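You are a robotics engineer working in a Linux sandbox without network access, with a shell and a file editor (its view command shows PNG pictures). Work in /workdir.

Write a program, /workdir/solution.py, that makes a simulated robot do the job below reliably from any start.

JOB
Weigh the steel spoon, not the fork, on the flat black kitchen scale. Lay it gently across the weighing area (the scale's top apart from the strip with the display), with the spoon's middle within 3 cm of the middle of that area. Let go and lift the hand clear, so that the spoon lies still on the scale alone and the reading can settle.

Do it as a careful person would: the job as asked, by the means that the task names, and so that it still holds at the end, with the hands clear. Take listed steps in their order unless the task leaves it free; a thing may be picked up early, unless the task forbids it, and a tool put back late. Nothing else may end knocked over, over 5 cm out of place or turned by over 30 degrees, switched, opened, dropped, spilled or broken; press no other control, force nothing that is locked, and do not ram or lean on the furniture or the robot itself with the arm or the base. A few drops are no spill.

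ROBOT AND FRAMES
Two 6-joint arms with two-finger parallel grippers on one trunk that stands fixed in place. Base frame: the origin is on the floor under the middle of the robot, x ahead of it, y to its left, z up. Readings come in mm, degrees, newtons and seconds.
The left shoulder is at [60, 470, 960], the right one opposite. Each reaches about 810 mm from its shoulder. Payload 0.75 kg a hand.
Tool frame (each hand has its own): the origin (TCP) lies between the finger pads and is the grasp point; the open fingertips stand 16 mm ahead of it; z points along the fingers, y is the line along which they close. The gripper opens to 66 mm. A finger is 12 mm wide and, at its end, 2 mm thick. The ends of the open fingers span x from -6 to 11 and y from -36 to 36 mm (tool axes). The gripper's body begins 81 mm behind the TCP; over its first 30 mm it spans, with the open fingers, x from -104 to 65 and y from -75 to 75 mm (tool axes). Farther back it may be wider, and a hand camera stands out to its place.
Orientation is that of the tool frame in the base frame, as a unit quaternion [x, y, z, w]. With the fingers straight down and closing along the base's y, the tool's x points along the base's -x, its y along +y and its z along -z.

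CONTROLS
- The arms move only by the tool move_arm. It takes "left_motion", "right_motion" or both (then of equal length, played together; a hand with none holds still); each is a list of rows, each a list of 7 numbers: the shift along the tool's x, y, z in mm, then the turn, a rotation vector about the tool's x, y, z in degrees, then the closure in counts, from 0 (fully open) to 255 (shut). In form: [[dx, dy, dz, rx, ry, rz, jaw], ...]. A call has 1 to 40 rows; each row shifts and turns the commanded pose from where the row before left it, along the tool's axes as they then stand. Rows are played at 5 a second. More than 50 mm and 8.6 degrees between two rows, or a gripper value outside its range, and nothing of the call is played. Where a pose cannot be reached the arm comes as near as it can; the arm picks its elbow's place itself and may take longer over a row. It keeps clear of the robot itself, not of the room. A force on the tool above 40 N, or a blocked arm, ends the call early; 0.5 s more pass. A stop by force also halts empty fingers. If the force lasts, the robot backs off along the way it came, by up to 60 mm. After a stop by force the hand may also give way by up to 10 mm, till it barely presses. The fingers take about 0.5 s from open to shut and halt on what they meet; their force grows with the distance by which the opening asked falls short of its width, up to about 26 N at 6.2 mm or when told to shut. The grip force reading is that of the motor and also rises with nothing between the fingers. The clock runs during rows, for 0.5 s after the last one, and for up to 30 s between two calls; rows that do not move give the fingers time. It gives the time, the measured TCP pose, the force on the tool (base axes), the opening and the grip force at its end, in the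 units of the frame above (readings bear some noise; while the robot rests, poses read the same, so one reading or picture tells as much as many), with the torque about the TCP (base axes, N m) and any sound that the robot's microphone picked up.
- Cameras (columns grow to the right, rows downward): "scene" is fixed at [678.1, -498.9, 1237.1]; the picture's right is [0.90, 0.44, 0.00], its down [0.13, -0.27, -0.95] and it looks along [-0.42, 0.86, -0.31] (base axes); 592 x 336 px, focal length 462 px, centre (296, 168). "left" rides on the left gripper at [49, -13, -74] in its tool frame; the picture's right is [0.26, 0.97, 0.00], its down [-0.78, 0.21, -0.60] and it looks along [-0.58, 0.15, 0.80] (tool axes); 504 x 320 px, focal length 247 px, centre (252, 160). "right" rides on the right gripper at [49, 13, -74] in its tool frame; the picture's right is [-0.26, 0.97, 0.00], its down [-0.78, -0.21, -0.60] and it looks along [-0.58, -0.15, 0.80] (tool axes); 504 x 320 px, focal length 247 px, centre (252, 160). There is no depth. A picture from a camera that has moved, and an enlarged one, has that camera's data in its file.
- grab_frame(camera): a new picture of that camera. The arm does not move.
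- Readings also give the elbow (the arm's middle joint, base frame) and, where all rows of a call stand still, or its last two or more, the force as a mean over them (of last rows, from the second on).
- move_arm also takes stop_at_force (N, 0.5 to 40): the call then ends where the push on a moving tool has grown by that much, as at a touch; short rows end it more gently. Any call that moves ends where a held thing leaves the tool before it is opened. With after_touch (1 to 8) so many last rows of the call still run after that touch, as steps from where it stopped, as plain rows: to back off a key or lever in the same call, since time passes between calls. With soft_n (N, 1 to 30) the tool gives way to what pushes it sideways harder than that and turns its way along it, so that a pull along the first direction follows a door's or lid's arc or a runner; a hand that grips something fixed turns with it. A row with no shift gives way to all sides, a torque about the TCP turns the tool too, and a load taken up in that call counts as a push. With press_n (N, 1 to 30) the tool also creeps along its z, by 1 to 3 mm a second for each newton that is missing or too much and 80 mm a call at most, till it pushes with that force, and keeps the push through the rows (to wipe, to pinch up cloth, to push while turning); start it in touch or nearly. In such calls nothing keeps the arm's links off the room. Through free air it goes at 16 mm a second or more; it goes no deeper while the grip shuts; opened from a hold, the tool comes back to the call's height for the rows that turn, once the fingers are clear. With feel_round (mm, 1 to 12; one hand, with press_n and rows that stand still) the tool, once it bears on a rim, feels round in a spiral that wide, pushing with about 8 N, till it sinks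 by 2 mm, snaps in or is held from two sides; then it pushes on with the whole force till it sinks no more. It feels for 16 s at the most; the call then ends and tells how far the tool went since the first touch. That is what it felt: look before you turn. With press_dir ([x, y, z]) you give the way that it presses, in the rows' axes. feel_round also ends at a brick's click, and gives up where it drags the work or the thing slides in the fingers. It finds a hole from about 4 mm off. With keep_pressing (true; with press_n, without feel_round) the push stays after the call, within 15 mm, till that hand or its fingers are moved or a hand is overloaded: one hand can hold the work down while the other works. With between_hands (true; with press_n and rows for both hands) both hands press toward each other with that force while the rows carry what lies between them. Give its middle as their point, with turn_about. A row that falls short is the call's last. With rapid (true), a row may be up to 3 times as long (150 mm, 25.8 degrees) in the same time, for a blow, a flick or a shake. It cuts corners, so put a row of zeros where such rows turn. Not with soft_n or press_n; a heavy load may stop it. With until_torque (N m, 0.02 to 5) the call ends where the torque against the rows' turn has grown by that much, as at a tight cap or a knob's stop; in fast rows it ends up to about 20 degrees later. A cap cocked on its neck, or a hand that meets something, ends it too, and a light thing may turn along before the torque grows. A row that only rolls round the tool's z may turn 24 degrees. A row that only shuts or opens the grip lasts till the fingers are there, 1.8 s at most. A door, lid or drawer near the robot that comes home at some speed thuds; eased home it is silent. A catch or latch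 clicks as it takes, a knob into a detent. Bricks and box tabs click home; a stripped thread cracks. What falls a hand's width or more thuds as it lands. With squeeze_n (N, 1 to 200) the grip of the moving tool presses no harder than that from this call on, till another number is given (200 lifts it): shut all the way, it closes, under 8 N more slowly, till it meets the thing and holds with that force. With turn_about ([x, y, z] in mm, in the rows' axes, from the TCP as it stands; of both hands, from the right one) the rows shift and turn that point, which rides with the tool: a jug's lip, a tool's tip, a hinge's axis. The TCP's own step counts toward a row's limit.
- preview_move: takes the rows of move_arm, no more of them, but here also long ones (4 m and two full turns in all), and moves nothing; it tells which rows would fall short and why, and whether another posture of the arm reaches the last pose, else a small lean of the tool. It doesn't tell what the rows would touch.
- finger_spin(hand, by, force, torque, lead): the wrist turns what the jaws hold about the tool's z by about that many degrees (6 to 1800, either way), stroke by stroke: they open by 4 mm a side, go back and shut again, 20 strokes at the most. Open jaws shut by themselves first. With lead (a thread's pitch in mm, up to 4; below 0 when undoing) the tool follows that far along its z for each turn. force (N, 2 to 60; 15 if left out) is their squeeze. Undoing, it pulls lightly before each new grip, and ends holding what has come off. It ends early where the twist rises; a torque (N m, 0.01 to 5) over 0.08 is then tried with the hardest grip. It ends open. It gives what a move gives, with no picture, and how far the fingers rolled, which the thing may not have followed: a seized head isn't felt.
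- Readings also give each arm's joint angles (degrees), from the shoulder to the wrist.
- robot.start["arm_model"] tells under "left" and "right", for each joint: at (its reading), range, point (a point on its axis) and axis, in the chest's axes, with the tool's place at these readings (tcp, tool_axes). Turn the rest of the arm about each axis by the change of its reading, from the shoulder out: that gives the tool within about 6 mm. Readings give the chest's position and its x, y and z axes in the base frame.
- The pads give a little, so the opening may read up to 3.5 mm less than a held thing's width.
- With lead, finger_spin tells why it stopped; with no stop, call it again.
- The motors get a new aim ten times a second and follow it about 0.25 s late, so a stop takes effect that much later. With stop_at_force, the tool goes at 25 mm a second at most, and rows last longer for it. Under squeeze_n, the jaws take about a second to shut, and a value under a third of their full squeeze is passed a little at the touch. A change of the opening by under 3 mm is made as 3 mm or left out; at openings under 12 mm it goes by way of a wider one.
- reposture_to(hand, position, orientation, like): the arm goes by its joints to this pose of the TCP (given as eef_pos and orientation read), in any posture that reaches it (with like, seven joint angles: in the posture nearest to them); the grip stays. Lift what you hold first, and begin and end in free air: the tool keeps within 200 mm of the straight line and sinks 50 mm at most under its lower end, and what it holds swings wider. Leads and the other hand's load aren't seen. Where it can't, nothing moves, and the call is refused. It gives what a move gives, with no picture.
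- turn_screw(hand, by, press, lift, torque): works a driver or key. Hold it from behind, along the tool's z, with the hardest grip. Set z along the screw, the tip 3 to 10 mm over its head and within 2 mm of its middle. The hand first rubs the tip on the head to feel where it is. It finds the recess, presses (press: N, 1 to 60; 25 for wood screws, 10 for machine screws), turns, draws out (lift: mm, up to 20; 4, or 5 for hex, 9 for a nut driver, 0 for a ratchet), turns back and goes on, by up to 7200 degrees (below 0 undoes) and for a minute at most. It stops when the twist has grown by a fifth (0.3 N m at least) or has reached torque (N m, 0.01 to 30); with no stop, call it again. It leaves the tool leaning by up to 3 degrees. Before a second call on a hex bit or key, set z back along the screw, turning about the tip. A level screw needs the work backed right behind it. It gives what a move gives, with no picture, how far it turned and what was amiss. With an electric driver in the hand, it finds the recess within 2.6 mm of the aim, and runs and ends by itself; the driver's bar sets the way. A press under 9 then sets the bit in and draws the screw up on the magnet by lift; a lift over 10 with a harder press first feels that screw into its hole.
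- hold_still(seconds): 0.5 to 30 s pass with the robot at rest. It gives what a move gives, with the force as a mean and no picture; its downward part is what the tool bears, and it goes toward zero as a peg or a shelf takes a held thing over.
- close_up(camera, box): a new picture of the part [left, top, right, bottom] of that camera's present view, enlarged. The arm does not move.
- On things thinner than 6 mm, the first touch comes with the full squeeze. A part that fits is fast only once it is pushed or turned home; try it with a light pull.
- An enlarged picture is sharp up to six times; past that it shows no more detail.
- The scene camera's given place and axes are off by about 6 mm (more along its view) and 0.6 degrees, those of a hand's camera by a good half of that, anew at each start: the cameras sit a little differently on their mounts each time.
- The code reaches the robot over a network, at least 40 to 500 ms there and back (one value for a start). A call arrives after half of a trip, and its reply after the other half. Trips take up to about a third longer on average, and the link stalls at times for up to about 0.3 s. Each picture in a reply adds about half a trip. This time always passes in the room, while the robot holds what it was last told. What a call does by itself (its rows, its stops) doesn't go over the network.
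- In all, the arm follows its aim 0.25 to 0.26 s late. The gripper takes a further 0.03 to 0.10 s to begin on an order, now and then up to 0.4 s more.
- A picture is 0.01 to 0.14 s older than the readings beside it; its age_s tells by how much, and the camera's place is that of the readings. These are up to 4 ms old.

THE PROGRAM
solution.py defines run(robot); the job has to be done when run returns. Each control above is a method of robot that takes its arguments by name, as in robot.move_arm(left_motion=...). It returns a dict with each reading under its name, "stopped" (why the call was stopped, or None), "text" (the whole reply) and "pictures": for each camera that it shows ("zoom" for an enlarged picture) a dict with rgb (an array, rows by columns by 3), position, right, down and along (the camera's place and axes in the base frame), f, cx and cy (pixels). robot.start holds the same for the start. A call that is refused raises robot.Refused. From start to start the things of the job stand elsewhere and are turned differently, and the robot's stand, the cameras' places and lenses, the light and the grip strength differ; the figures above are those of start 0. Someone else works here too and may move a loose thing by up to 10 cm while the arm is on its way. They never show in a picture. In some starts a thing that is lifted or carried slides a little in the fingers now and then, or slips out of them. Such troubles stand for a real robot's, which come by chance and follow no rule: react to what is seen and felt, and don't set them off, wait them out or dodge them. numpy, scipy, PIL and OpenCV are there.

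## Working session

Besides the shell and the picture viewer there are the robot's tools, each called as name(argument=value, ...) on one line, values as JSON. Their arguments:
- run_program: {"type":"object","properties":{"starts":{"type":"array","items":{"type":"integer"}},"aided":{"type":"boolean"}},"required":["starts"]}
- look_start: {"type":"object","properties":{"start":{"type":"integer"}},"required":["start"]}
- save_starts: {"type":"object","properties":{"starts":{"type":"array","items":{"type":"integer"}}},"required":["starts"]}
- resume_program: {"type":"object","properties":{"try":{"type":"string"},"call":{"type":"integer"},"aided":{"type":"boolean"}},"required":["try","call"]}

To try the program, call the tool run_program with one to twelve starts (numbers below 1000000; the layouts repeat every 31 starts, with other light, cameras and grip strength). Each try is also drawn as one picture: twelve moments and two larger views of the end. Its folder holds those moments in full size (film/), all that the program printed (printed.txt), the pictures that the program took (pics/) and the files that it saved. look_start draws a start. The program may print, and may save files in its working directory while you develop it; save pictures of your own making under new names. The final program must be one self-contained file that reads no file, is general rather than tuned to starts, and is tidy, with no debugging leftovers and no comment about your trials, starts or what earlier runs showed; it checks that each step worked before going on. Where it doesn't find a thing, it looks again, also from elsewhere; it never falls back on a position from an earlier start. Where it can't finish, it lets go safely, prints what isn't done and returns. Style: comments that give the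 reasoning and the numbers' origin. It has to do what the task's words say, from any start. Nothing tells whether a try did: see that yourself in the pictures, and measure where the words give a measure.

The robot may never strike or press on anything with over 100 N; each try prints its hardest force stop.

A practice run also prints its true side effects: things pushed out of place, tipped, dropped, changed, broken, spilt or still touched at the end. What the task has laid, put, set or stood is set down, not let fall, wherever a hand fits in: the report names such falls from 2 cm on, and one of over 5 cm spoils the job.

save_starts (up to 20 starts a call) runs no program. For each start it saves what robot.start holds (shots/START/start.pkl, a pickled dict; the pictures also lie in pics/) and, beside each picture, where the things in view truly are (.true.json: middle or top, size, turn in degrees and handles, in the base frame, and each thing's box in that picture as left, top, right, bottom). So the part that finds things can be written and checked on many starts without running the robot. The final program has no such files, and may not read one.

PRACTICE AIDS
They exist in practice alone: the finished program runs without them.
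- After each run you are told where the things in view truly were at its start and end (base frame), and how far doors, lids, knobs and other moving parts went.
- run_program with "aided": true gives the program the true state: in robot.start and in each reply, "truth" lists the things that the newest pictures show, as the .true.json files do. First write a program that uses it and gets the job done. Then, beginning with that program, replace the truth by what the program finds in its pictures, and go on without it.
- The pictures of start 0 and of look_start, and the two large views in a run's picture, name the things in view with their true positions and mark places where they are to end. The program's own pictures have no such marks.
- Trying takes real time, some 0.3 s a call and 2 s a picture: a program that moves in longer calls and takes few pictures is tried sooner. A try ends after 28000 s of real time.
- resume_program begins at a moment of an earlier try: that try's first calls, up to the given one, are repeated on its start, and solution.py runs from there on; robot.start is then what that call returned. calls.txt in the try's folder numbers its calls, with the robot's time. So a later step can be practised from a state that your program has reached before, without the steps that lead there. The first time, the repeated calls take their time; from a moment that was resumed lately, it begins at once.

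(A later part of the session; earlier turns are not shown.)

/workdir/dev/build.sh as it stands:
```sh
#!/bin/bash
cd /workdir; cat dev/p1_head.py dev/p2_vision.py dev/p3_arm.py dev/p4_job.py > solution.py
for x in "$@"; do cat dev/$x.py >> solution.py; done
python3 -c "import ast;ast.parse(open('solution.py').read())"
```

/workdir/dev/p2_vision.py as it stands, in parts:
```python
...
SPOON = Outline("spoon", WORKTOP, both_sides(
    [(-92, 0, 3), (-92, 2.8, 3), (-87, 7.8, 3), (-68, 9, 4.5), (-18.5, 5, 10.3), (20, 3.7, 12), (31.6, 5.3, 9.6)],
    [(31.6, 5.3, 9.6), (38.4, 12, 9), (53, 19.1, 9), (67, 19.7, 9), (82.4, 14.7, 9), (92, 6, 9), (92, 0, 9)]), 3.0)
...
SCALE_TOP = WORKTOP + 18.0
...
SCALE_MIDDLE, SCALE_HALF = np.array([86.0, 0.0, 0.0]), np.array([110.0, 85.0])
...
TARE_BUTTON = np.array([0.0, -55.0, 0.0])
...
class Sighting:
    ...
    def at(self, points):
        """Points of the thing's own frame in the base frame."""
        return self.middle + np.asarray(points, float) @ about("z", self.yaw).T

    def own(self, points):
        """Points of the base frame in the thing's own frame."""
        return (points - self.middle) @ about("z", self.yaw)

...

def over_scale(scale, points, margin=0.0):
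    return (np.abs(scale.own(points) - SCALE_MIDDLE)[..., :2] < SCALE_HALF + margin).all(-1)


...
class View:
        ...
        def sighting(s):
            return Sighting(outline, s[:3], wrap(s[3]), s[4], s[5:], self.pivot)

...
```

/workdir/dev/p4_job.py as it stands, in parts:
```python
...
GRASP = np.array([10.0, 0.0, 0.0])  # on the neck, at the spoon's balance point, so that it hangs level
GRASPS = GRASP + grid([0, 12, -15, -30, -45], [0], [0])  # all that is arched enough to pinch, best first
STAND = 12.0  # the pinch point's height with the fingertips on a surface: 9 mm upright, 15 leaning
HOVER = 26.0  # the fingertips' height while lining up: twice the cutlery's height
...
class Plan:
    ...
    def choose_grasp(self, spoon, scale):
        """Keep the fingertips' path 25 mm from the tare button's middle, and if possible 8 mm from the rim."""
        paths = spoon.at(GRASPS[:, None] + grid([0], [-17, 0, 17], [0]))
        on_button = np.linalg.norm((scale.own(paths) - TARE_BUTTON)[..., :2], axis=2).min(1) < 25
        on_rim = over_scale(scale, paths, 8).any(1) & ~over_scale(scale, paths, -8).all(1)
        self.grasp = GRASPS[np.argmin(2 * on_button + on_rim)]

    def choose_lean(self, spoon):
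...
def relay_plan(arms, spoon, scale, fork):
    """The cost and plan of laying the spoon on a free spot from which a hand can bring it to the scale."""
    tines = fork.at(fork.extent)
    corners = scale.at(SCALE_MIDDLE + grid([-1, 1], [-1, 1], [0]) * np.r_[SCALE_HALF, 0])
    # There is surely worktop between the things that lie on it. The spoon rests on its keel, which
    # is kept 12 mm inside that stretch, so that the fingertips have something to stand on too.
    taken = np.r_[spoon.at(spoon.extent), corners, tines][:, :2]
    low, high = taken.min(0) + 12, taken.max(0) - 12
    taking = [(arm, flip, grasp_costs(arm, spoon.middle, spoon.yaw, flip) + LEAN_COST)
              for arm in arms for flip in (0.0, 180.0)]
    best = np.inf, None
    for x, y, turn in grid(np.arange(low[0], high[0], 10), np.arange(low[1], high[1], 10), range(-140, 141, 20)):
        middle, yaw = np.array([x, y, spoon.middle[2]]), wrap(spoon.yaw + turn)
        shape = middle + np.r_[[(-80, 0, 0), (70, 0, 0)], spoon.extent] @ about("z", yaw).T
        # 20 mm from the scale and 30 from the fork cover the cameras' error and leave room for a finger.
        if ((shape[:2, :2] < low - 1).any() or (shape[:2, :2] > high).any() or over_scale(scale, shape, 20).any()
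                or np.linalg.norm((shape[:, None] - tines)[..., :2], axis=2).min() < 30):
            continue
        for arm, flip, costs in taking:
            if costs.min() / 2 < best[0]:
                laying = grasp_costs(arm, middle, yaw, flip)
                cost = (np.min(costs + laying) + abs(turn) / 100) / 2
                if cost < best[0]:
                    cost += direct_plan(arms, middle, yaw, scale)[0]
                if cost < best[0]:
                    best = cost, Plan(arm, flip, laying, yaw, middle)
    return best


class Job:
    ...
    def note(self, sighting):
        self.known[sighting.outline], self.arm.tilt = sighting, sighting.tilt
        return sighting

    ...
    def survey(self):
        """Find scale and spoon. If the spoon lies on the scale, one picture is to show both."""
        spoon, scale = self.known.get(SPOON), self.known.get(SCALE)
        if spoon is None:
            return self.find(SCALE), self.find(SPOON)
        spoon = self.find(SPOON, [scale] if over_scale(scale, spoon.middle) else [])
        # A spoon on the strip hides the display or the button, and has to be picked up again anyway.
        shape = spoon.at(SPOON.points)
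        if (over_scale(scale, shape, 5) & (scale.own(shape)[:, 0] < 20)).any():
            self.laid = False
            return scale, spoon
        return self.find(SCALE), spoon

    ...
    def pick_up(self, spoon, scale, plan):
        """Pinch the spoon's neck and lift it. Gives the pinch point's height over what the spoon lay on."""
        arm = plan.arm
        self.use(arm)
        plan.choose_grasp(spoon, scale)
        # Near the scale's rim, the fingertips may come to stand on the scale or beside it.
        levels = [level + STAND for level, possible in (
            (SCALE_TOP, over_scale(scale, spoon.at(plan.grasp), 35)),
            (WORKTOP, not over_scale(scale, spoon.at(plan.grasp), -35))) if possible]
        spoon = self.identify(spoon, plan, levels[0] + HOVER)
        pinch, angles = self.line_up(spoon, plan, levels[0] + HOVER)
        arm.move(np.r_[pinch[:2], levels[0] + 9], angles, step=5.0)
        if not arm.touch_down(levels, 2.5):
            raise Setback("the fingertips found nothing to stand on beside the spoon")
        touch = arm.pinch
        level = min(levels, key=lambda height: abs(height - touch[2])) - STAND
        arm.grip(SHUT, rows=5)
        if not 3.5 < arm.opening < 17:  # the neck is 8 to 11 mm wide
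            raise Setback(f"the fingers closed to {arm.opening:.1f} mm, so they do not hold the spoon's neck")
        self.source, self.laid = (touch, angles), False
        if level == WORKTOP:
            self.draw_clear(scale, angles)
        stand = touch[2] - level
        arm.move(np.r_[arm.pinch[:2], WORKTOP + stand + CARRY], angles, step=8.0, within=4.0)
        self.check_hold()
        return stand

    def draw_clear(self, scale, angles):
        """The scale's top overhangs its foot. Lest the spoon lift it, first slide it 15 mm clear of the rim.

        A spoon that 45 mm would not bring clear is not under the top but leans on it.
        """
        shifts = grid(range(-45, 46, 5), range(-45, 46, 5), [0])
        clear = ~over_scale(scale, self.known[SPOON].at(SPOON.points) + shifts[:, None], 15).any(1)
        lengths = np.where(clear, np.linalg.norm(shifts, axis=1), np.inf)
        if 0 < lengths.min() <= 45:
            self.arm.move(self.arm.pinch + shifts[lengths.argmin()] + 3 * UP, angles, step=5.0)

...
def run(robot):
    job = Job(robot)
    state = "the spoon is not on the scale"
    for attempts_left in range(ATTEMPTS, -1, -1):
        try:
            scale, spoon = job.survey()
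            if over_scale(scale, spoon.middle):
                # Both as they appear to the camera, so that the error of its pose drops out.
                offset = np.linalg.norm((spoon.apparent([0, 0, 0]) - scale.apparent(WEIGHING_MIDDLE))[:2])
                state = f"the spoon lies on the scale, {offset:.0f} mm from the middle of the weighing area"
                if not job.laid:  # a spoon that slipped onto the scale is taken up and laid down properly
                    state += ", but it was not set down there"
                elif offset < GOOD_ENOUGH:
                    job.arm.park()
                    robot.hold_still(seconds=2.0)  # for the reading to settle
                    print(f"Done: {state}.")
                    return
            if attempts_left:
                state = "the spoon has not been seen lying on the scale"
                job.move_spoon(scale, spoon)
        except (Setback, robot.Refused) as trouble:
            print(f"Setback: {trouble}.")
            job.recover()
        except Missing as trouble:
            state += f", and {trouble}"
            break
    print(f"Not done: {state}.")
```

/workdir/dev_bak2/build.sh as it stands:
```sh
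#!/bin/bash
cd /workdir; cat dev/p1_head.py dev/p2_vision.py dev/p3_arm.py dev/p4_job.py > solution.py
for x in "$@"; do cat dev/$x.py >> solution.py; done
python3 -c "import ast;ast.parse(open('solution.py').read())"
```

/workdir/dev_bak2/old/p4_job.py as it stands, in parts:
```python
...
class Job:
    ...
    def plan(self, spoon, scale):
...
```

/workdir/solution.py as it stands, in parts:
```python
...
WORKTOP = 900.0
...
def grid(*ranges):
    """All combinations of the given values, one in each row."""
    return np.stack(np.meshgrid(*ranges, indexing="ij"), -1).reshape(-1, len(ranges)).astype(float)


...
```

```bash
cd /workdir; for s in 8 24; do echo == $s; grep -v " rows=\|move err" runs/014_start$s/trace.txt | grep -v "^  #" | cut -c1-190 | sed -n '/CASE/,$p' | head -50; done
```

```text
== 8
PRINT CASE 0 -45 10
PRINT Setback: test release.
NOTE let go [375.2 277.5 960.7] 66.0
search spoon f=247 [<[358.3 271.3 908.7] yaw -91.8 tilt [ 2.3 -1.2] sl -3.2 sup [87 98 97 97] seen [100 100 100 100] d 0.95>]
search spoon f=317 [<[357.4 267.6 912.4] yaw -91.9 tilt [ 4.4 -1.8] sl -1.6 sup [87 98 97 97] seen [100 100 100 100] d 1.21>]
search fork f=317 []
NOTE plan <left flip 0.0 lean [0. 0.] grasp [22.  0.  0.] spot None yaw -94>
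search spoon f=247 [<[365.7 266.8 902.3] yaw -91.7 tilt [ 5.5 -2.6] sl -0.9 sup [80 96 97 97] seen [ 39  37 100 100] d 1.83>]
search fork f=247 []
NOTE plan <left flip 0.0 lean [0. 0.] grasp [22.  0.  0.] spot None yaw -94>
search spoon f=247 [<[367.1 268.8 900.1] yaw -91.7 tilt [ 5.4 -2.9] sl -0.1 sup [90 95 91 96] seen [37 34 76 64] d 2.09>]
NOTE touch True [367.8 244.4 925.3] [-91.6   0.7   0.9] [930. 912.]
NOTE lifted [368.8 245.  946.4] 9.4 7.3
search scale f=247 [<[381.6 337.7 907.9] yaw -10.2 tilt [2.8 0.2] sl -0.0 sup [96 96 94 65] seen [ 60  75 100   0] d 1.88>]
NOTE touch True [480.5 296.5 932.3] [-100.2    0.     0.6] [925.3]
NOTE let go [480.5 296.5 932.3] 9.4
search spoon f=247 [<[458.6 305.9 905.6] yaw -101.0 tilt [ 0.1 -2.9] sl 2.1 sup [98 98 97 97] seen [100 100 100 100] d 0.66>]
search spoon f=501 [<[469.3 310.4 905.8] yaw -101.2 tilt [-1.  -0.4] sl 0.8 sup [98 98 97 97] seen [100 100 100 100] d 1.33>]
search fork f=501 [<[481.9 298.5 901.3] yaw -100.8 tilt [1. 2.] sl 0.5 sup [98 98 30 38] seen [100 100 100 100] d 1.26>]
search scale f=247 [<[366.5 324.1 923.2] yaw -8.5 tilt [ 2.8 -1.5] sl -0.0 sup [97 97 94 94] seen [100 100 100 100] d 0.75>]
search scale f=612 [<[365.4 328.8 919.4] yaw -8.6 tilt [ 1.5 -1.8] sl 0.0 sup [97 97 94 94] seen [100 100 100 100] d 1.85>]
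PRINT Done: the spoon lies on the scale, 14 mm from the middle of the weighing area.
== 24
PRINT CASE 100 -100 80
PRINT Setback: test release.
NOTE let go [427.2 124.9 956.5] 65.9
search spoon f=247 [<[407.3 128.6 900. ] yaw -4.1 tilt [2.2 0.3] sl -0.1 sup [96 98 97 97] seen [100 100 100 100] d 1.11>, <[351.9 151.1 900.9] yaw 178.3 tilt [-2.2 -1.1] sl -0.8 sup [76 89 
search spoon f=279 [<[407.4 127.7 899.9] yaw -4.1 tilt [2.7 0.4] sl -0.0 sup [94 96 97 97] seen [100 100 100 100] d 1.25>]
search fork f=279 []
search scale f=247 [<[330.3 232.7 919.9] yaw 0.2 tilt [0.9 0.6] sl -0.0 sup [97 97 94 94] seen [100 100 100 100] d 1.24>]
search scale f=545 [<[329.9 233.6 919.9] yaw 0.1 tilt [0.7 0.3] sl 0.0 sup [97 97 94 94] seen [100 100 100 100] d 2.73>]
NOTE plan <left flip 0.0 lean [0. 0.] grasp [10.  0.  0.] spot None yaw -90>
search spoon f=247 [<[406.8 130.1 901. ] yaw -3.9 tilt [1.4 0.6] sl -0.2 sup [97 96 97 97] seen [ 51  48 100 100] d 1.65>]
search fork f=247 [<[382.7 140.  905.9] yaw -5.3 tilt [2.6 0.6] sl 0.0 sup [64 75 76 72] seen [ 31  29 100 100] d 1.86>]
NOTE plan <left flip 0.0 lean [0. 0.] grasp [10.  0.  0.] spot None yaw -90>
search spoon f=247 [<[407.1 130.4 900.1] yaw -4.0 tilt [1.4 0.6] sl 0.0 sup [97 96 97 95] seen [ 51  48 100  48] d 1.85>]
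NOTE touch True [418.9 129.6 926. ] [-3.9  0.9 -0.8] [930. 912.]
PRINT Setback: the fingers closed to 0.0 mm, so they do not hold the spoon's neck.
NOTE let go [419.6 131.3 920.2] 0.0
search spoon f=247 [<[406.8 126.4 899.6] yaw -4.0 tilt [3.  0.5] sl 0.0 sup [98 98 97 97] seen [100 100 100 100] d 1.14>]
search spoon f=337 [<[407.2 127.2 899.3] yaw -4.0 tilt [2.5 0.5] sl 0.0 sup [98 98 97 97] seen [100 100 100 100] d 1.54>]
search fork f=337 []
search scale f=247 [<[329.9 234.2 918.2] yaw -0.3 tilt [1.3 0.7] sl -0.0 sup [97 93 94 91] seen [100  28 100  60] d 1.06>]
search scale f=247 [<[327.6 235.4 919.7] yaw -0.3 tilt [ 1.8 -0.6] sl 0.0 sup [97 97 94 94] seen [100 100 100 100] d 1.47>]
search scale f=488 [<[327.9 236.1 918.5] yaw -0.4 tilt [ 1.5 -0.7] sl 0.0 sup [97 97 94 94] seen [100 100 100 100] d 2.90>]
NOTE plan <left flip 0.0 lean [0. 0.] grasp [10.  0.  0.] spot None yaw -90>
search spoon f=247 [<[406.1 129.7 901.2] yaw -4.0 tilt [1.7 0.2] sl -0.4 sup [96 96 97 97] seen [ 46  44 100 100] d 1.61>]
search fork f=247 [<[379.4 140.8 901.3] yaw -4.7 tilt [ 1.3 -2.4] sl 0.9 sup [55 80 59 67] seen [ 29  27 100 100] d 1.73>]
NOTE plan <left flip 0.0 lean [0. 0.] grasp [10.  0.  0.] spot None yaw -90>
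search spoon f=247 [<[406.5 130.6 900.2] yaw -4.1 tilt [1.4 0.5] sl -0.1 sup [97 96 97 95] seen [ 51  48 100  48] d 1.84>]
NOTE touch True [415.6 124.  909.1] [-4.2  0.8 -0.9] [930. 912.]
NOTE lifted [421.6 121.1 950.9] 11.1 9.1
PRINT Setback: the left arm was stopped: stopped in row 5 (left hand): the held thing left the tool; the commanded pose is now the measured one.
NOTE let go [419.2 157.9 956.8] 0.0
search spoon f=247 [<[397.1 134.9 912.8] yaw -33.6 tilt [10.2  1.8] sl -3.7 sup [96 91 97 97] seen [100 100 100 100] d 1.22>]
search spoon f=351 [<[399.9 130.6 914.6] yaw -33.3 tilt [12.9  3.3] sl -1.5 sup [98 96 97 97] seen [100 100 100 100] d 1.73>]
search fork f=351 []
NOTE plan <left flip 0.0 lean [0. 0.] grasp [10.  0.  0.] spot None yaw -90>
search spoon f=247 [<[401.3 133.8 908.5] yaw -32.8 tilt [13.5  4.3] sl -0.7 sup [96 96 97 97] seen [ 46  44 100 100] d 1.76>]
search fork f=247 []
NOTE plan <left flip 0.0 lean [0. 0.] grasp [10.  0.  0.] spot None yaw -90>
search spoon f=247 [<[399.9 138.9 906.1] yaw -33.1 tilt [14.2  4.2] sl -0.2 sup [96 96 94 97] seen [ 44  41  40 100] d 2.09>]
search spoon f=247 [<[399.9 139.2 907.5] yaw -33.0 tilt [14.   4.3] sl -0.1 sup [96 96 96 96] seen [48 46 72 80] d 2.01>]
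NOTE touch True [410.  126.1 915.5] [-32.8   2.7  -0.9] [930. 912.]
NOTE lifted [412.5 129.7 949.4] 7.6 15.5
search scale f=247 [<[333.5 225.4 912.6] yaw -4.6 tilt [8.9 3.2] sl -0.0 sup [97 97 94 65] seen [ 82  96 100   0] d 1.63>]
NOTE touch True [435.7 209.5 926.7] [-94.5  -0.4  -0.6] [933.5]
NOTE let go [435.7 209.5 926.7] 7.6
search spoon f=247 [<[438.2 194.4 912.8] yaw -91.1 tilt [ 8.8 -0.5] sl 0.9 sup [94 91 75 64] seen [100 100 100 100] d 0.67>]
search spoon f=460 [<[432.1 219.8 918.3] yaw -92.5 tilt [ 3.7 -1.3] sl 2.2 sup [98 98 97 97] seen [100 100 100 100] d 1.33>]
search fork f=460 [<[452.9 202.7 916.7] yaw -91.3 tilt [7.4 3.1] sl 0.9 sup [98 98 30 38] seen [100 100 100 100] d 1.24>]
search scale f=247 [<[351.5 214.  931.5] yaw 0.0 tilt [7. 5.] sl 0.0 sup [97 97 94 94] seen [100 100 100 100] d 0.80>]
search scale f=548 [<[347.2 221.2 927.1] yaw -0.1 tilt [5. 4.] sl 0.0 sup [97 97 94 94] seen [100 100 100 100] d 1.76>]
```

View /workdir/runs/014_start24/film.png

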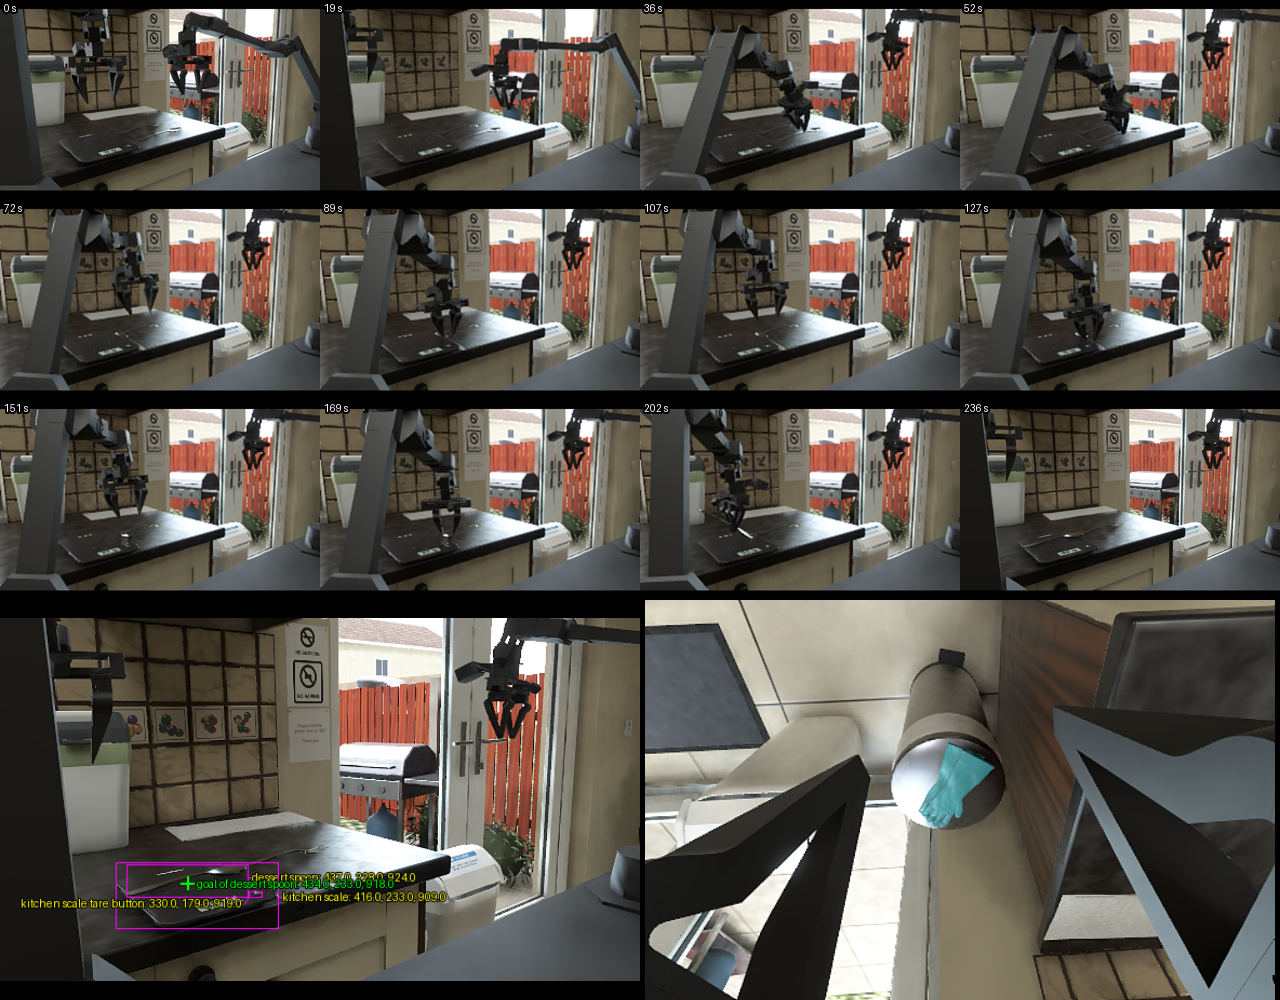

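```bash
cd /workdir; python3 - <<'EOF'
def rep(a,b):
    global s
    assert s.count(a)==1,(s.count(a),a)
    s=s.replace(a,b)
p='dev/p2_vision.py'; s=open(p).read()
rep('''def over_scale(scale, points, margin=0.0):
    return (np.abs(scale.own(points) - SCALE_MIDDLE)[..., :2] < SCALE_HALF + margin).all(-1)
''','''def beyond_rim(scale, points):
    """How far the points lie outside the scale as seen from above; below 0 they are over it."""
    return (np.abs(scale.own(points) - SCALE_MIDDLE)[..., :2] - SCALE_HALF).max(-1)
''')
open(p,'w').write(s)
p='dev/p4_job.py'; s=open(p).read()
rep('''GRASPS = GRASP + grid([0, 12, -15, -30, -45], [0], [0])  # all that is arched enough to pinch, best first
''','''# Ways to dodge an obstacle: along the arched part of the handle, and aside within the fingers' gap.
DODGES = grid([0, 12, -15, -30, -45], [0, -6, 6], [0])
''')
rep('''        paths = spoon.at(GRASPS[:, None] + grid([0], [-17, 0, 17], [0]))
        on_button = np.linalg.norm((scale.own(paths) - TARE_BUTTON)[..., :2], axis=2).min(1) < 25
        on_rim = over_scale(scale, paths, 8).any(1) & ~over_scale(scale, paths, -8).all(1)
        self.grasp = GRASPS[np.argmin(2 * on_button + on_rim)]
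''','''        paths = spoon.at(GRASP + DODGES[:, None] + grid([0], [-17, 0, 17], [0]))
        on_button = np.linalg.norm((scale.own(paths) - TARE_BUTTON)[..., :2], axis=2).min(1) < 25
        rim = beyond_rim(scale, paths)
        lacking = np.maximum(8 - np.maximum(rim.min(1), -rim.max(1)), 0)
        self.grasp = GRASP + DODGES[np.argmin(100 * on_button + lacking + np.abs(DODGES) @ [0.1, 0.3, 0])]
''')
rep('''or over_scale(scale, shape, 20).any()''','''or beyond_rim(scale, shape).min() < 20''')
rep('''        self.known[sighting.outline], self.arm.tilt = sighting, sighting.tilt
''','''        # A hand leans by 6 degrees at most; any more is the slant of a spoon that lies on the rim.
        self.known[sighting.outline], self.arm.tilt = sighting, np.clip(sighting.tilt, -6, 6)
''')
rep('''[scale] if over_scale(scale, spoon.middle) else []''','''[scale] if beyond_rim(scale, spoon.middle) < 0 else []''')
rep('''(over_scale(scale, shape, 5) & (scale''','''((beyond_rim(scale, shape) < 5) & (scale''')
rep('''        levels = [level + STAND for level, possible in (
            (SCALE_TOP, over_scale(scale, spoon.at(plan.grasp), 35)),
            (WORKTOP, not over_scale(scale, spoon.at(plan.grasp), -35))) if possible]
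''','''        rim = beyond_rim(scale, spoon.at(plan.grasp))
        levels = [level + STAND for level, possible in ((SCALE_TOP, rim < 35), (WORKTOP, rim > -35)) if possible]
''')
rep('''        clear = ~over_scale(scale, self.known[SPOON].at(SPOON.points) + shifts[:, None], 15).any(1)
''','''        clear = beyond_rim(scale, self.known[SPOON].at(SPOON.points) + shifts[:, None]).min(1) > 15
''')
rep('''            if over_scale(scale, spoon.middle):''','''            if beyond_rim(scale, spoon.middle) < 0:''')
assert 'over_scale' not in s
open(p,'w').write(s)
EOF
dev/build.sh p9_debug; python3 -c "import solution"; grep -n over_scale solution.py
```

```text
(no output)
```

run_program(starts=[100,101,102,103,104,105,106,107,108,109,110,111])

```text
start 100: the program ran to its end; ended at 89 s after 55 calls; force stops 0; side effects: none; picture: runs/015_start100/film.png
truly, at the start (base frame, mm): dessert spoon middle [412.0, -97.0, 906.0], turned -90.0 degrees; kitchen scale pan top [488.0, 167.0, 918.0], turned -90.0 degrees; kitchen scale tare button middle [384.0, 112.0, 919.0], slid to -0.0 (shut 0.0, open 2.0); kitchen scale middle [470.0, 167.0, 909.0], turned -90.0 degrees; fork middle [560.0, -53.0, 906.0], turned -90.0 degrees
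truly, at the end (base frame, mm): dessert spoon middle [491.0, 168.0, 924.0], turned -91.0 degrees; kitchen scale pan top [488.0, 167.0, 918.0], turned -90.0 degrees; kitchen scale middle [470.0, 167.0, 909.0], turned -90.0 degrees; kitchen scale tare button middle [384.0, 112.0, 919.0], slid to -0.0 (shut 0.0, open 2.0)
truly, parts that move: kitchen scale tare button slides from 0 (shut) to 2 (open) mm: -0 at the start, -0 to -0 on the way, -0 at the end; caddy lid turns from 0 (shut) to 75 (open) degrees: -0 at the start, -0 to -0 on the way, -0 at the end
Done: the spoon lies on the scale, 4 mm from the middle of the weighing area.

start 101: the program ran to its end; ended at 137 s after 90 calls; force stops 0; side effects: none; picture: runs/015_start101/film.png
truly, at the start (base frame, mm): dessert spoon middle [502.0, 66.0, 906.0], turned -90.0 degrees; kitchen scale pan top [488.0, 341.0, 918.0], turned -90.0 degrees; kitchen scale tare button middle [384.0, 286.0, 919.0], slid to -0.0 (shut 0.0, open 2.0); kitchen scale middle [470.0, 341.0, 909.0], turned -90.0 degrees; fork middle [560.0, 121.0, 906.0], turned -90.0 degrees
truly, at the end (base frame, mm): dessert spoon middle [491.0, 339.0, 924.0], turned -91.0 degrees; kitchen scale pan top [488.0, 341.0, 918.0], turned -90.0 degrees; kitchen scale tare button middle [384.0, 286.0, 919.0], slid to -0.0 (shut 0.0, open 2.0); kitchen scale middle [470.0, 341.0, 909.0], turned -90.0 degrees; cleaning cloth middle [471.0, 765.0, 906.0], its own corners [[443.0, 892.0, 904.0], [408.0, 656.0, 904.0], [411.0, 655.0, 906.0], [445.0, 888.0, 906.0]], 56% lying open; fork middle [560.0, 121.0, 906.0], turned -90.0 degrees
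truly, parts that move: kitchen scale tare button slides from 0 (shut) to 2 (open) mm: -0 at the start, -0 to -0 on the way, -0 at the end; caddy lid turns from 0 (shut) to 75 (open) degrees: -0 at the start, -0 to -0 on the way, -0 at the end
Setback: the spoon is no longer where it was seen.
Done: the spoon lies on the scale, 4 mm from the middle of the weighing area.

start 102: the program ran to its end; ended at 105 s after 59 calls; force stops 0; side effects: none; picture: runs/015_start102/film.png
truly, at the start (base frame, mm): dessert spoon middle [410.0, 76.0, 906.0], turned -90.0 degrees; kitchen scale pan top [488.0, 403.0, 918.0], turned -90.0 degrees; kitchen scale tare button middle [384.0, 348.0, 919.0], slid to -0.0 (shut 0.0, open 2.0); kitchen scale middle [470.0, 403.0, 909.0], turned -90.0 degrees; fork middle [560.0, 183.0, 906.0], turned -90.0 degrees
truly, at the end (base frame, mm): dessert spoon middle [490.0, 407.0, 924.0], turned -90.0 degrees; kitchen scale pan top [488.0, 403.0, 918.0], turned -90.0 degrees; kitchen scale tare button middle [384.0, 348.0, 919.0], slid to -0.0 (shut 0.0, open 2.0); kitchen scale middle [470.0, 403.0, 909.0], turned -90.0 degrees; fork middle [560.0, 183.0, 906.0], turned -90.0 degrees; cleaning cloth middle [471.0, 765.0, 906.0], its own corners [[443.0, 892.0, 904.0], [408.0, 656.0, 904.0], [411.0, 655.0, 906.0], [445.0, 888.0, 906.0]], 56% lying open
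truly, parts that move: kitchen scale tare button slides from 0 (shut) to 2 (open) mm: -0 at the start, -0 to -0 on the way, -0 at the end; end cupboard door turns from 0 (shut) to 105 (open) degrees: 0 at the start, 0 to 0 on the way, 0 at the end; caddy lid turns from 0 (shut) to 75 (open) degrees: -0 at the start, -0 to -0 on the way, -0 at the end
Done: the spoon lies on the scale, 4 mm from the middle of the weighing area.

start 103: the program ran to its end; ended at 140 s after 78 calls; force stops 0; side effects: none; picture: runs/015_start103/film.png
truly, at the start (base frame, mm): dessert spoon middle [356.0, 81.0, 906.0], turned -90.0 degrees; kitchen scale pan top [527.0, 230.0, 918.0], turned -90.0 degrees; kitchen scale tare button middle [423.0, 175.0, 919.0], slid to -0.0 (shut 0.0, open 2.0); kitchen scale middle [509.0, 230.0, 909.0], turned -90.0 degrees; fork middle [599.0, 10.0, 906.0], turned -90.0 degrees
truly, at the end (base frame, mm): dessert spoon middle [531.0, 229.0, 924.0], turned -90.0 degrees; kitchen scale pan top [527.0, 230.0, 918.0], turned -90.0 degrees; kitchen scale tare button middle [423.0, 175.0, 919.0], slid to -0.0 (shut 0.0, open 2.0); kitchen scale middle [509.0, 230.0, 909.0], turned -90.0 degrees; cleaning cloth middle [471.0, 765.0, 906.0], its own corners [[443.0, 892.0, 904.0], [408.0, 656.0, 904.0], [411.0, 655.0, 906.0], [445.0, 889.0, 906.0]], 56% lying open
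truly, parts that move: kitchen scale tare button slides from 0 (shut) to 2 (open) mm: -0 at the start, -0 to -0 on the way, -0 at the end; end cupboard door turns from 0 (shut) to 105 (open) degrees: 0 at the start, 0 to 0 on the way, 0 at the end
Done: the spoon lies on the scale, 5 mm from the middle of the weighing area.

start 104: the program ran to its end; ended at 137 s after 94 calls; force stops 0; side effects: none; picture: runs/015_start104/film.png
truly, at the start (base frame, mm): dessert spoon middle [342.0, 62.0, 906.0], turned -90.0 degrees; kitchen scale pan top [488.0, 312.0, 918.0], turned -90.0 degrees; kitchen scale middle [470.0, 312.0, 909.0], turned -90.0 degrees; kitchen scale tare button middle [384.0, 257.0, 919.0], slid to -0.0 (shut 0.0, open 2.0)
truly, at the end (base frame, mm): dessert spoon middle [489.0, 316.0, 924.0], turned -90.0 degrees; kitchen scale pan top [488.0, 312.0, 918.0], turned -90.0 degrees; kitchen scale tare button middle [384.0, 257.0, 919.0], slid to -0.0 (shut 0.0, open 2.0); kitchen scale middle [470.0, 312.0, 909.0], turned -90.0 degrees
truly, parts that move: kitchen scale tare button slides from 0 (shut) to 2 (open) mm: -0 at the start, -0 to -0 on the way, -0 at the end; caddy lid turns from 0 (shut) to 75 (open) degrees: -0 at the start, -0 to -0 on the way, -0 at the end
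Setback: the left arm was stopped: stopped in row 8 (left hand): the held thing left the tool; the commanded pose is now the measured one.
Done: the spoon lies on the scale, 3 mm from the middle of the weighing area.

start 105: the program ran to its end; ended at 136 s after 78 calls; force stops 0; side effects: none; picture: runs/015_start105/film.png
truly, at the start (base frame, mm): dessert spoon middle [421.0, 24.0, 906.0], turned -90.0 degrees; kitchen scale pan top [574.0, 330.0, 918.0], turned -90.0 degrees; kitchen scale tare button middle [470.0, 275.0, 919.0], slid to -0.0 (shut 0.0, open 2.0); kitchen scale middle [556.0, 330.0, 909.0], turned -90.0 degrees; fork middle [646.0, 110.0, 906.0], turned -90.0 degrees; caddy lid middle [834.0, 385.0, 1145.0], turned to -0.0 degrees (shut 0.0, open 75.0); food waste caddy middle [835.0, 385.0, 1008.0], turned -98.0 degrees
truly, at the end (base frame, mm): dessert spoon middle [580.0, 333.0, 924.0], turned -90.0 degrees; kitchen scale pan top [574.0, 330.0, 918.0], turned -90.0 degrees; kitchen scale tare button middle [470.0, 275.0, 919.0], slid to -0.0 (shut 0.0, open 2.0); kitchen scale middle [556.0, 330.0, 909.0], turned -90.0 degrees
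truly, parts that move: kitchen scale tare button slides from 0 (shut) to 2 (open) mm: -0 at the start, -0 to -0 on the way, -0 at the end; caddy lid turns from 0 (shut) to 75 (open) degrees: -0 at the start, -0 to -0 on the way, -0 at the end
Done: the spoon lies on the scale, 8 mm from the middle of the weighing area.

start 106: the program ran to its end; ended at 93 s after 57 calls; force stops 0; side effects: none; picture: runs/015_start106/film.png
truly, at the start (base frame, mm): dessert spoon middle [382.0, -26.0, 906.0], turned -90.0 degrees; kitchen scale pan top [488.0, 174.0, 918.0], turned -90.0 degrees; kitchen scale tare button middle [384.0, 119.0, 919.0], slid to -0.0 (shut 0.0, open 2.0); kitchen scale middle [470.0, 174.0, 909.0], turned -90.0 degrees; fork middle [560.0, -46.0, 906.0], turned -90.0 degrees
truly, at the end (base frame, mm): dessert spoon middle [491.0, 188.0, 924.0], turned -88.0 degrees; kitchen scale pan top [488.0, 174.0, 918.0], turned -90.0 degrees; kitchen scale middle [470.0, 174.0, 909.0], turned -90.0 degrees; kitchen scale tare button middle [384.0, 119.0, 919.0], slid to -0.0 (shut 0.0, open 2.0)
truly, parts that move: kitchen scale tare button slides from 0 (shut) to 2 (open) mm: -0 at the start, -0 to -0 on the way, -0 at the end
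Done: the spoon lies on the scale, 14 mm from the middle of the weighing area.

start 107: the program ran to its end; ended at 172 s after 99 calls; force stops 0; side effects: none; picture: runs/015_start107/film.png
truly, at the start (base frame, mm): dessert spoon middle [372.0, 111.0, 906.0], turned -90.0 degrees; kitchen scale pan top [553.0, 280.0, 918.0], turned -90.0 degrees; kitchen scale tare button middle [449.0, 225.0, 919.0], slid to -0.0 (shut 0.0, open 2.0); kitchen scale middle [535.0, 280.0, 909.0], turned -90.0 degrees; fork middle [625.0, 60.0, 906.0], turned -90.0 degrees
truly, at the end (base frame, mm): dessert spoon middle [552.0, 283.0, 924.0], turned -90.0 degrees; kitchen scale pan top [553.0, 280.0, 918.0], turned -90.0 degrees; kitchen scale tare button middle [449.0, 225.0, 919.0], slid to -0.0 (shut 0.0, open 2.0); kitchen scale middle [535.0, 280.0, 909.0], turned -90.0 degrees
truly, parts that move: kitchen scale tare button slides from 0 (shut) to 2 (open) mm: -0 at the start, -0 to -0 on the way, -0 at the end; caddy lid turns from 0 (shut) to 75 (open) degrees: -0 at the start, -0 to -0 on the way, -0 at the end; end cupboard door turns from 0 (shut) to 105 (open) degrees: 0 at the start, 0 to 0 on the way, 0 at the end
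Setback: the spoon is no longer where it was seen.
Done: the spoon lies on the scale, 3 mm from the middle of the weighing area.

start 108: the program ran to its end; ended at 104 s after 64 calls; force stops 0; side effects: none; picture: runs/015_start108/film.png
truly, at the start (base frame, mm): dessert spoon middle [401.0, 75.0, 906.0], turned -90.0 degrees; kitchen scale pan top [538.0, 338.0, 918.0], turned -90.0 degrees; kitchen scale tare button middle [434.0, 283.0, 919.0], slid to -0.0 (shut 0.0, open 2.0); kitchen scale middle [520.0, 338.0, 909.0], turned -90.0 degrees; fork middle [610.0, 118.0, 906.0], turned -90.0 degrees
truly, at the end (base frame, mm): dessert spoon middle [542.0, 336.0, 924.0], turned -90.0 degrees; kitchen scale pan top [538.0, 338.0, 918.0], turned -90.0 degrees; kitchen scale tare button middle [434.0, 283.0, 919.0], slid to -0.0 (shut 0.0, open 2.0); kitchen scale middle [520.0, 338.0, 909.0], turned -90.0 degrees
truly, parts that move: kitchen scale tare button slides from 0 (shut) to 2 (open) mm: -0 at the start, -0 to -0 on the way, -0 at the end; caddy lid turns from 0 (shut) to 75 (open) degrees: -0 at the start, -0 to -0 on the way, -0 at the end
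Done: the spoon lies on the scale, 6 mm from the middle of the weighing area.

start 109: the program ran to its end; ended at 121 s after 67 calls; force stops 0; side effects: none; picture: runs/015_start109/film.png
truly, at the start (base frame, mm): dessert spoon middle [465.0, 22.0, 906.0], turned -90.0 degrees; kitchen scale pan top [572.0, 280.0, 918.0], turned -90.0 degrees; kitchen scale tare button middle [468.0, 225.0, 919.0], slid to -0.0 (shut 0.0, open 2.0); kitchen scale middle [554.0, 280.0, 909.0], turned -90.0 degrees; fork middle [644.0, 60.0, 906.0], turned -90.0 degrees
truly, at the end (base frame, mm): dessert spoon middle [572.0, 279.0, 924.0], turned -90.0 degrees; kitchen scale pan top [572.0, 280.0, 918.0], turned -90.0 degrees; kitchen scale tare button middle [468.0, 225.0, 919.0], slid to -0.0 (shut 0.0, open 2.0); kitchen scale middle [554.0, 280.0, 909.0], turned -90.0 degrees
truly, parts that move: kitchen scale tare button slides from 0 (shut) to 2 (open) mm: -0 at the start, -0 to -0 on the way, -0 at the end; caddy lid turns from 0 (shut) to 75 (open) degrees: -0 at the start, -0 to -0 on the way, -0 at the end; end cupboard door turns from 0 (shut) to 105 (open) degrees: 0 at the start, 0 to 0 on the way, 0 at the end
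Done: the spoon lies on the scale, 3 mm from the middle of the weighing area.

start 110: the program ran to its end; ended at 113 s after 69 calls; force stops 0; side effects: none; picture: runs/015_start110/film.png
truly, at the start (base frame, mm): dessert spoon middle [471.0, 46.0, 906.0], turned -90.0 degrees; kitchen scale pan top [488.0, 389.0, 918.0], turned -90.0 degrees; kitchen scale tare button middle [384.0, 334.0, 919.0], slid to -0.0 (shut 0.0, open 2.0); kitchen scale middle [470.0, 389.0, 909.0], turned -90.0 degrees; fork middle [560.0, 169.0, 906.0], turned -90.0 degrees
truly, at the end (base frame, mm): dessert spoon middle [493.0, 387.0, 924.0], turned -91.0 degrees; kitchen scale pan top [488.0, 389.0, 918.0], turned -90.0 degrees; kitchen scale tare button middle [384.0, 334.0, 919.0], slid to -0.0 (shut 0.0, open 2.0); kitchen scale middle [470.0, 389.0, 909.0], turned -90.0 degrees; fork middle [560.0, 169.0, 906.0], turned -90.0 degrees
truly, parts that move: kitchen scale tare button slides from 0 (shut) to 2 (open) mm: -0 at the start, -0 to -0 on the way, -0 at the end; caddy lid turns from 0 (shut) to 75 (open) degrees: -0 at the start, -0 to -0 on the way, -0 at the end; end cupboard door turns from 0 (shut) to 105 (open) degrees: 0 at the start, 0 to 0 on the way, 0 at the end
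Done: the spoon lies on the scale, 7 mm from the middle of the weighing area.

start 111: the program ran to its end; ended at 108 s after 60 calls; force stops 0; side effects: none; picture: runs/015_start111/film.png
truly, at the start (base frame, mm): dessert spoon middle [349.0, -52.0, 906.0], turned -90.0 degrees; kitchen scale pan top [434.0, 230.0, 918.0], turned -90.0 degrees; kitchen scale tare button middle [330.0, 175.0, 919.0], slid to -0.0 (shut 0.0, open 2.0); kitchen scale middle [416.0, 230.0, 909.0], turned -90.0 degrees; fork middle [506.0, 10.0, 906.0], turned -90.0 degrees
truly, at the end (base frame, mm): dessert spoon middle [438.0, 233.0, 924.0], turned -90.0 degrees; kitchen scale pan top [433.0, 230.0, 918.0], turned -90.0 degrees; kitchen scale middle [415.0, 230.0, 909.0], turned -90.0 degrees; kitchen scale tare button middle [329.0, 175.0, 919.0], slid to -0.0 (shut 0.0, open 2.0); cleaning cloth middle [471.0, 765.0, 906.0], its own corners [[443.0, 892.0, 904.0], [408.0, 656.0, 904.0], [411.0, 655.0, 906.0], [445.0, 889.0, 906.0]], 56% lying open
truly, parts that move: kitchen scale tare button slides from 0 (shut) to 2 (open) mm: -0 at the start, -0 to -0 on the way, -0 at the end
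Done: the spoon lies on the scale, 5 mm from the middle of the weighing area.
```

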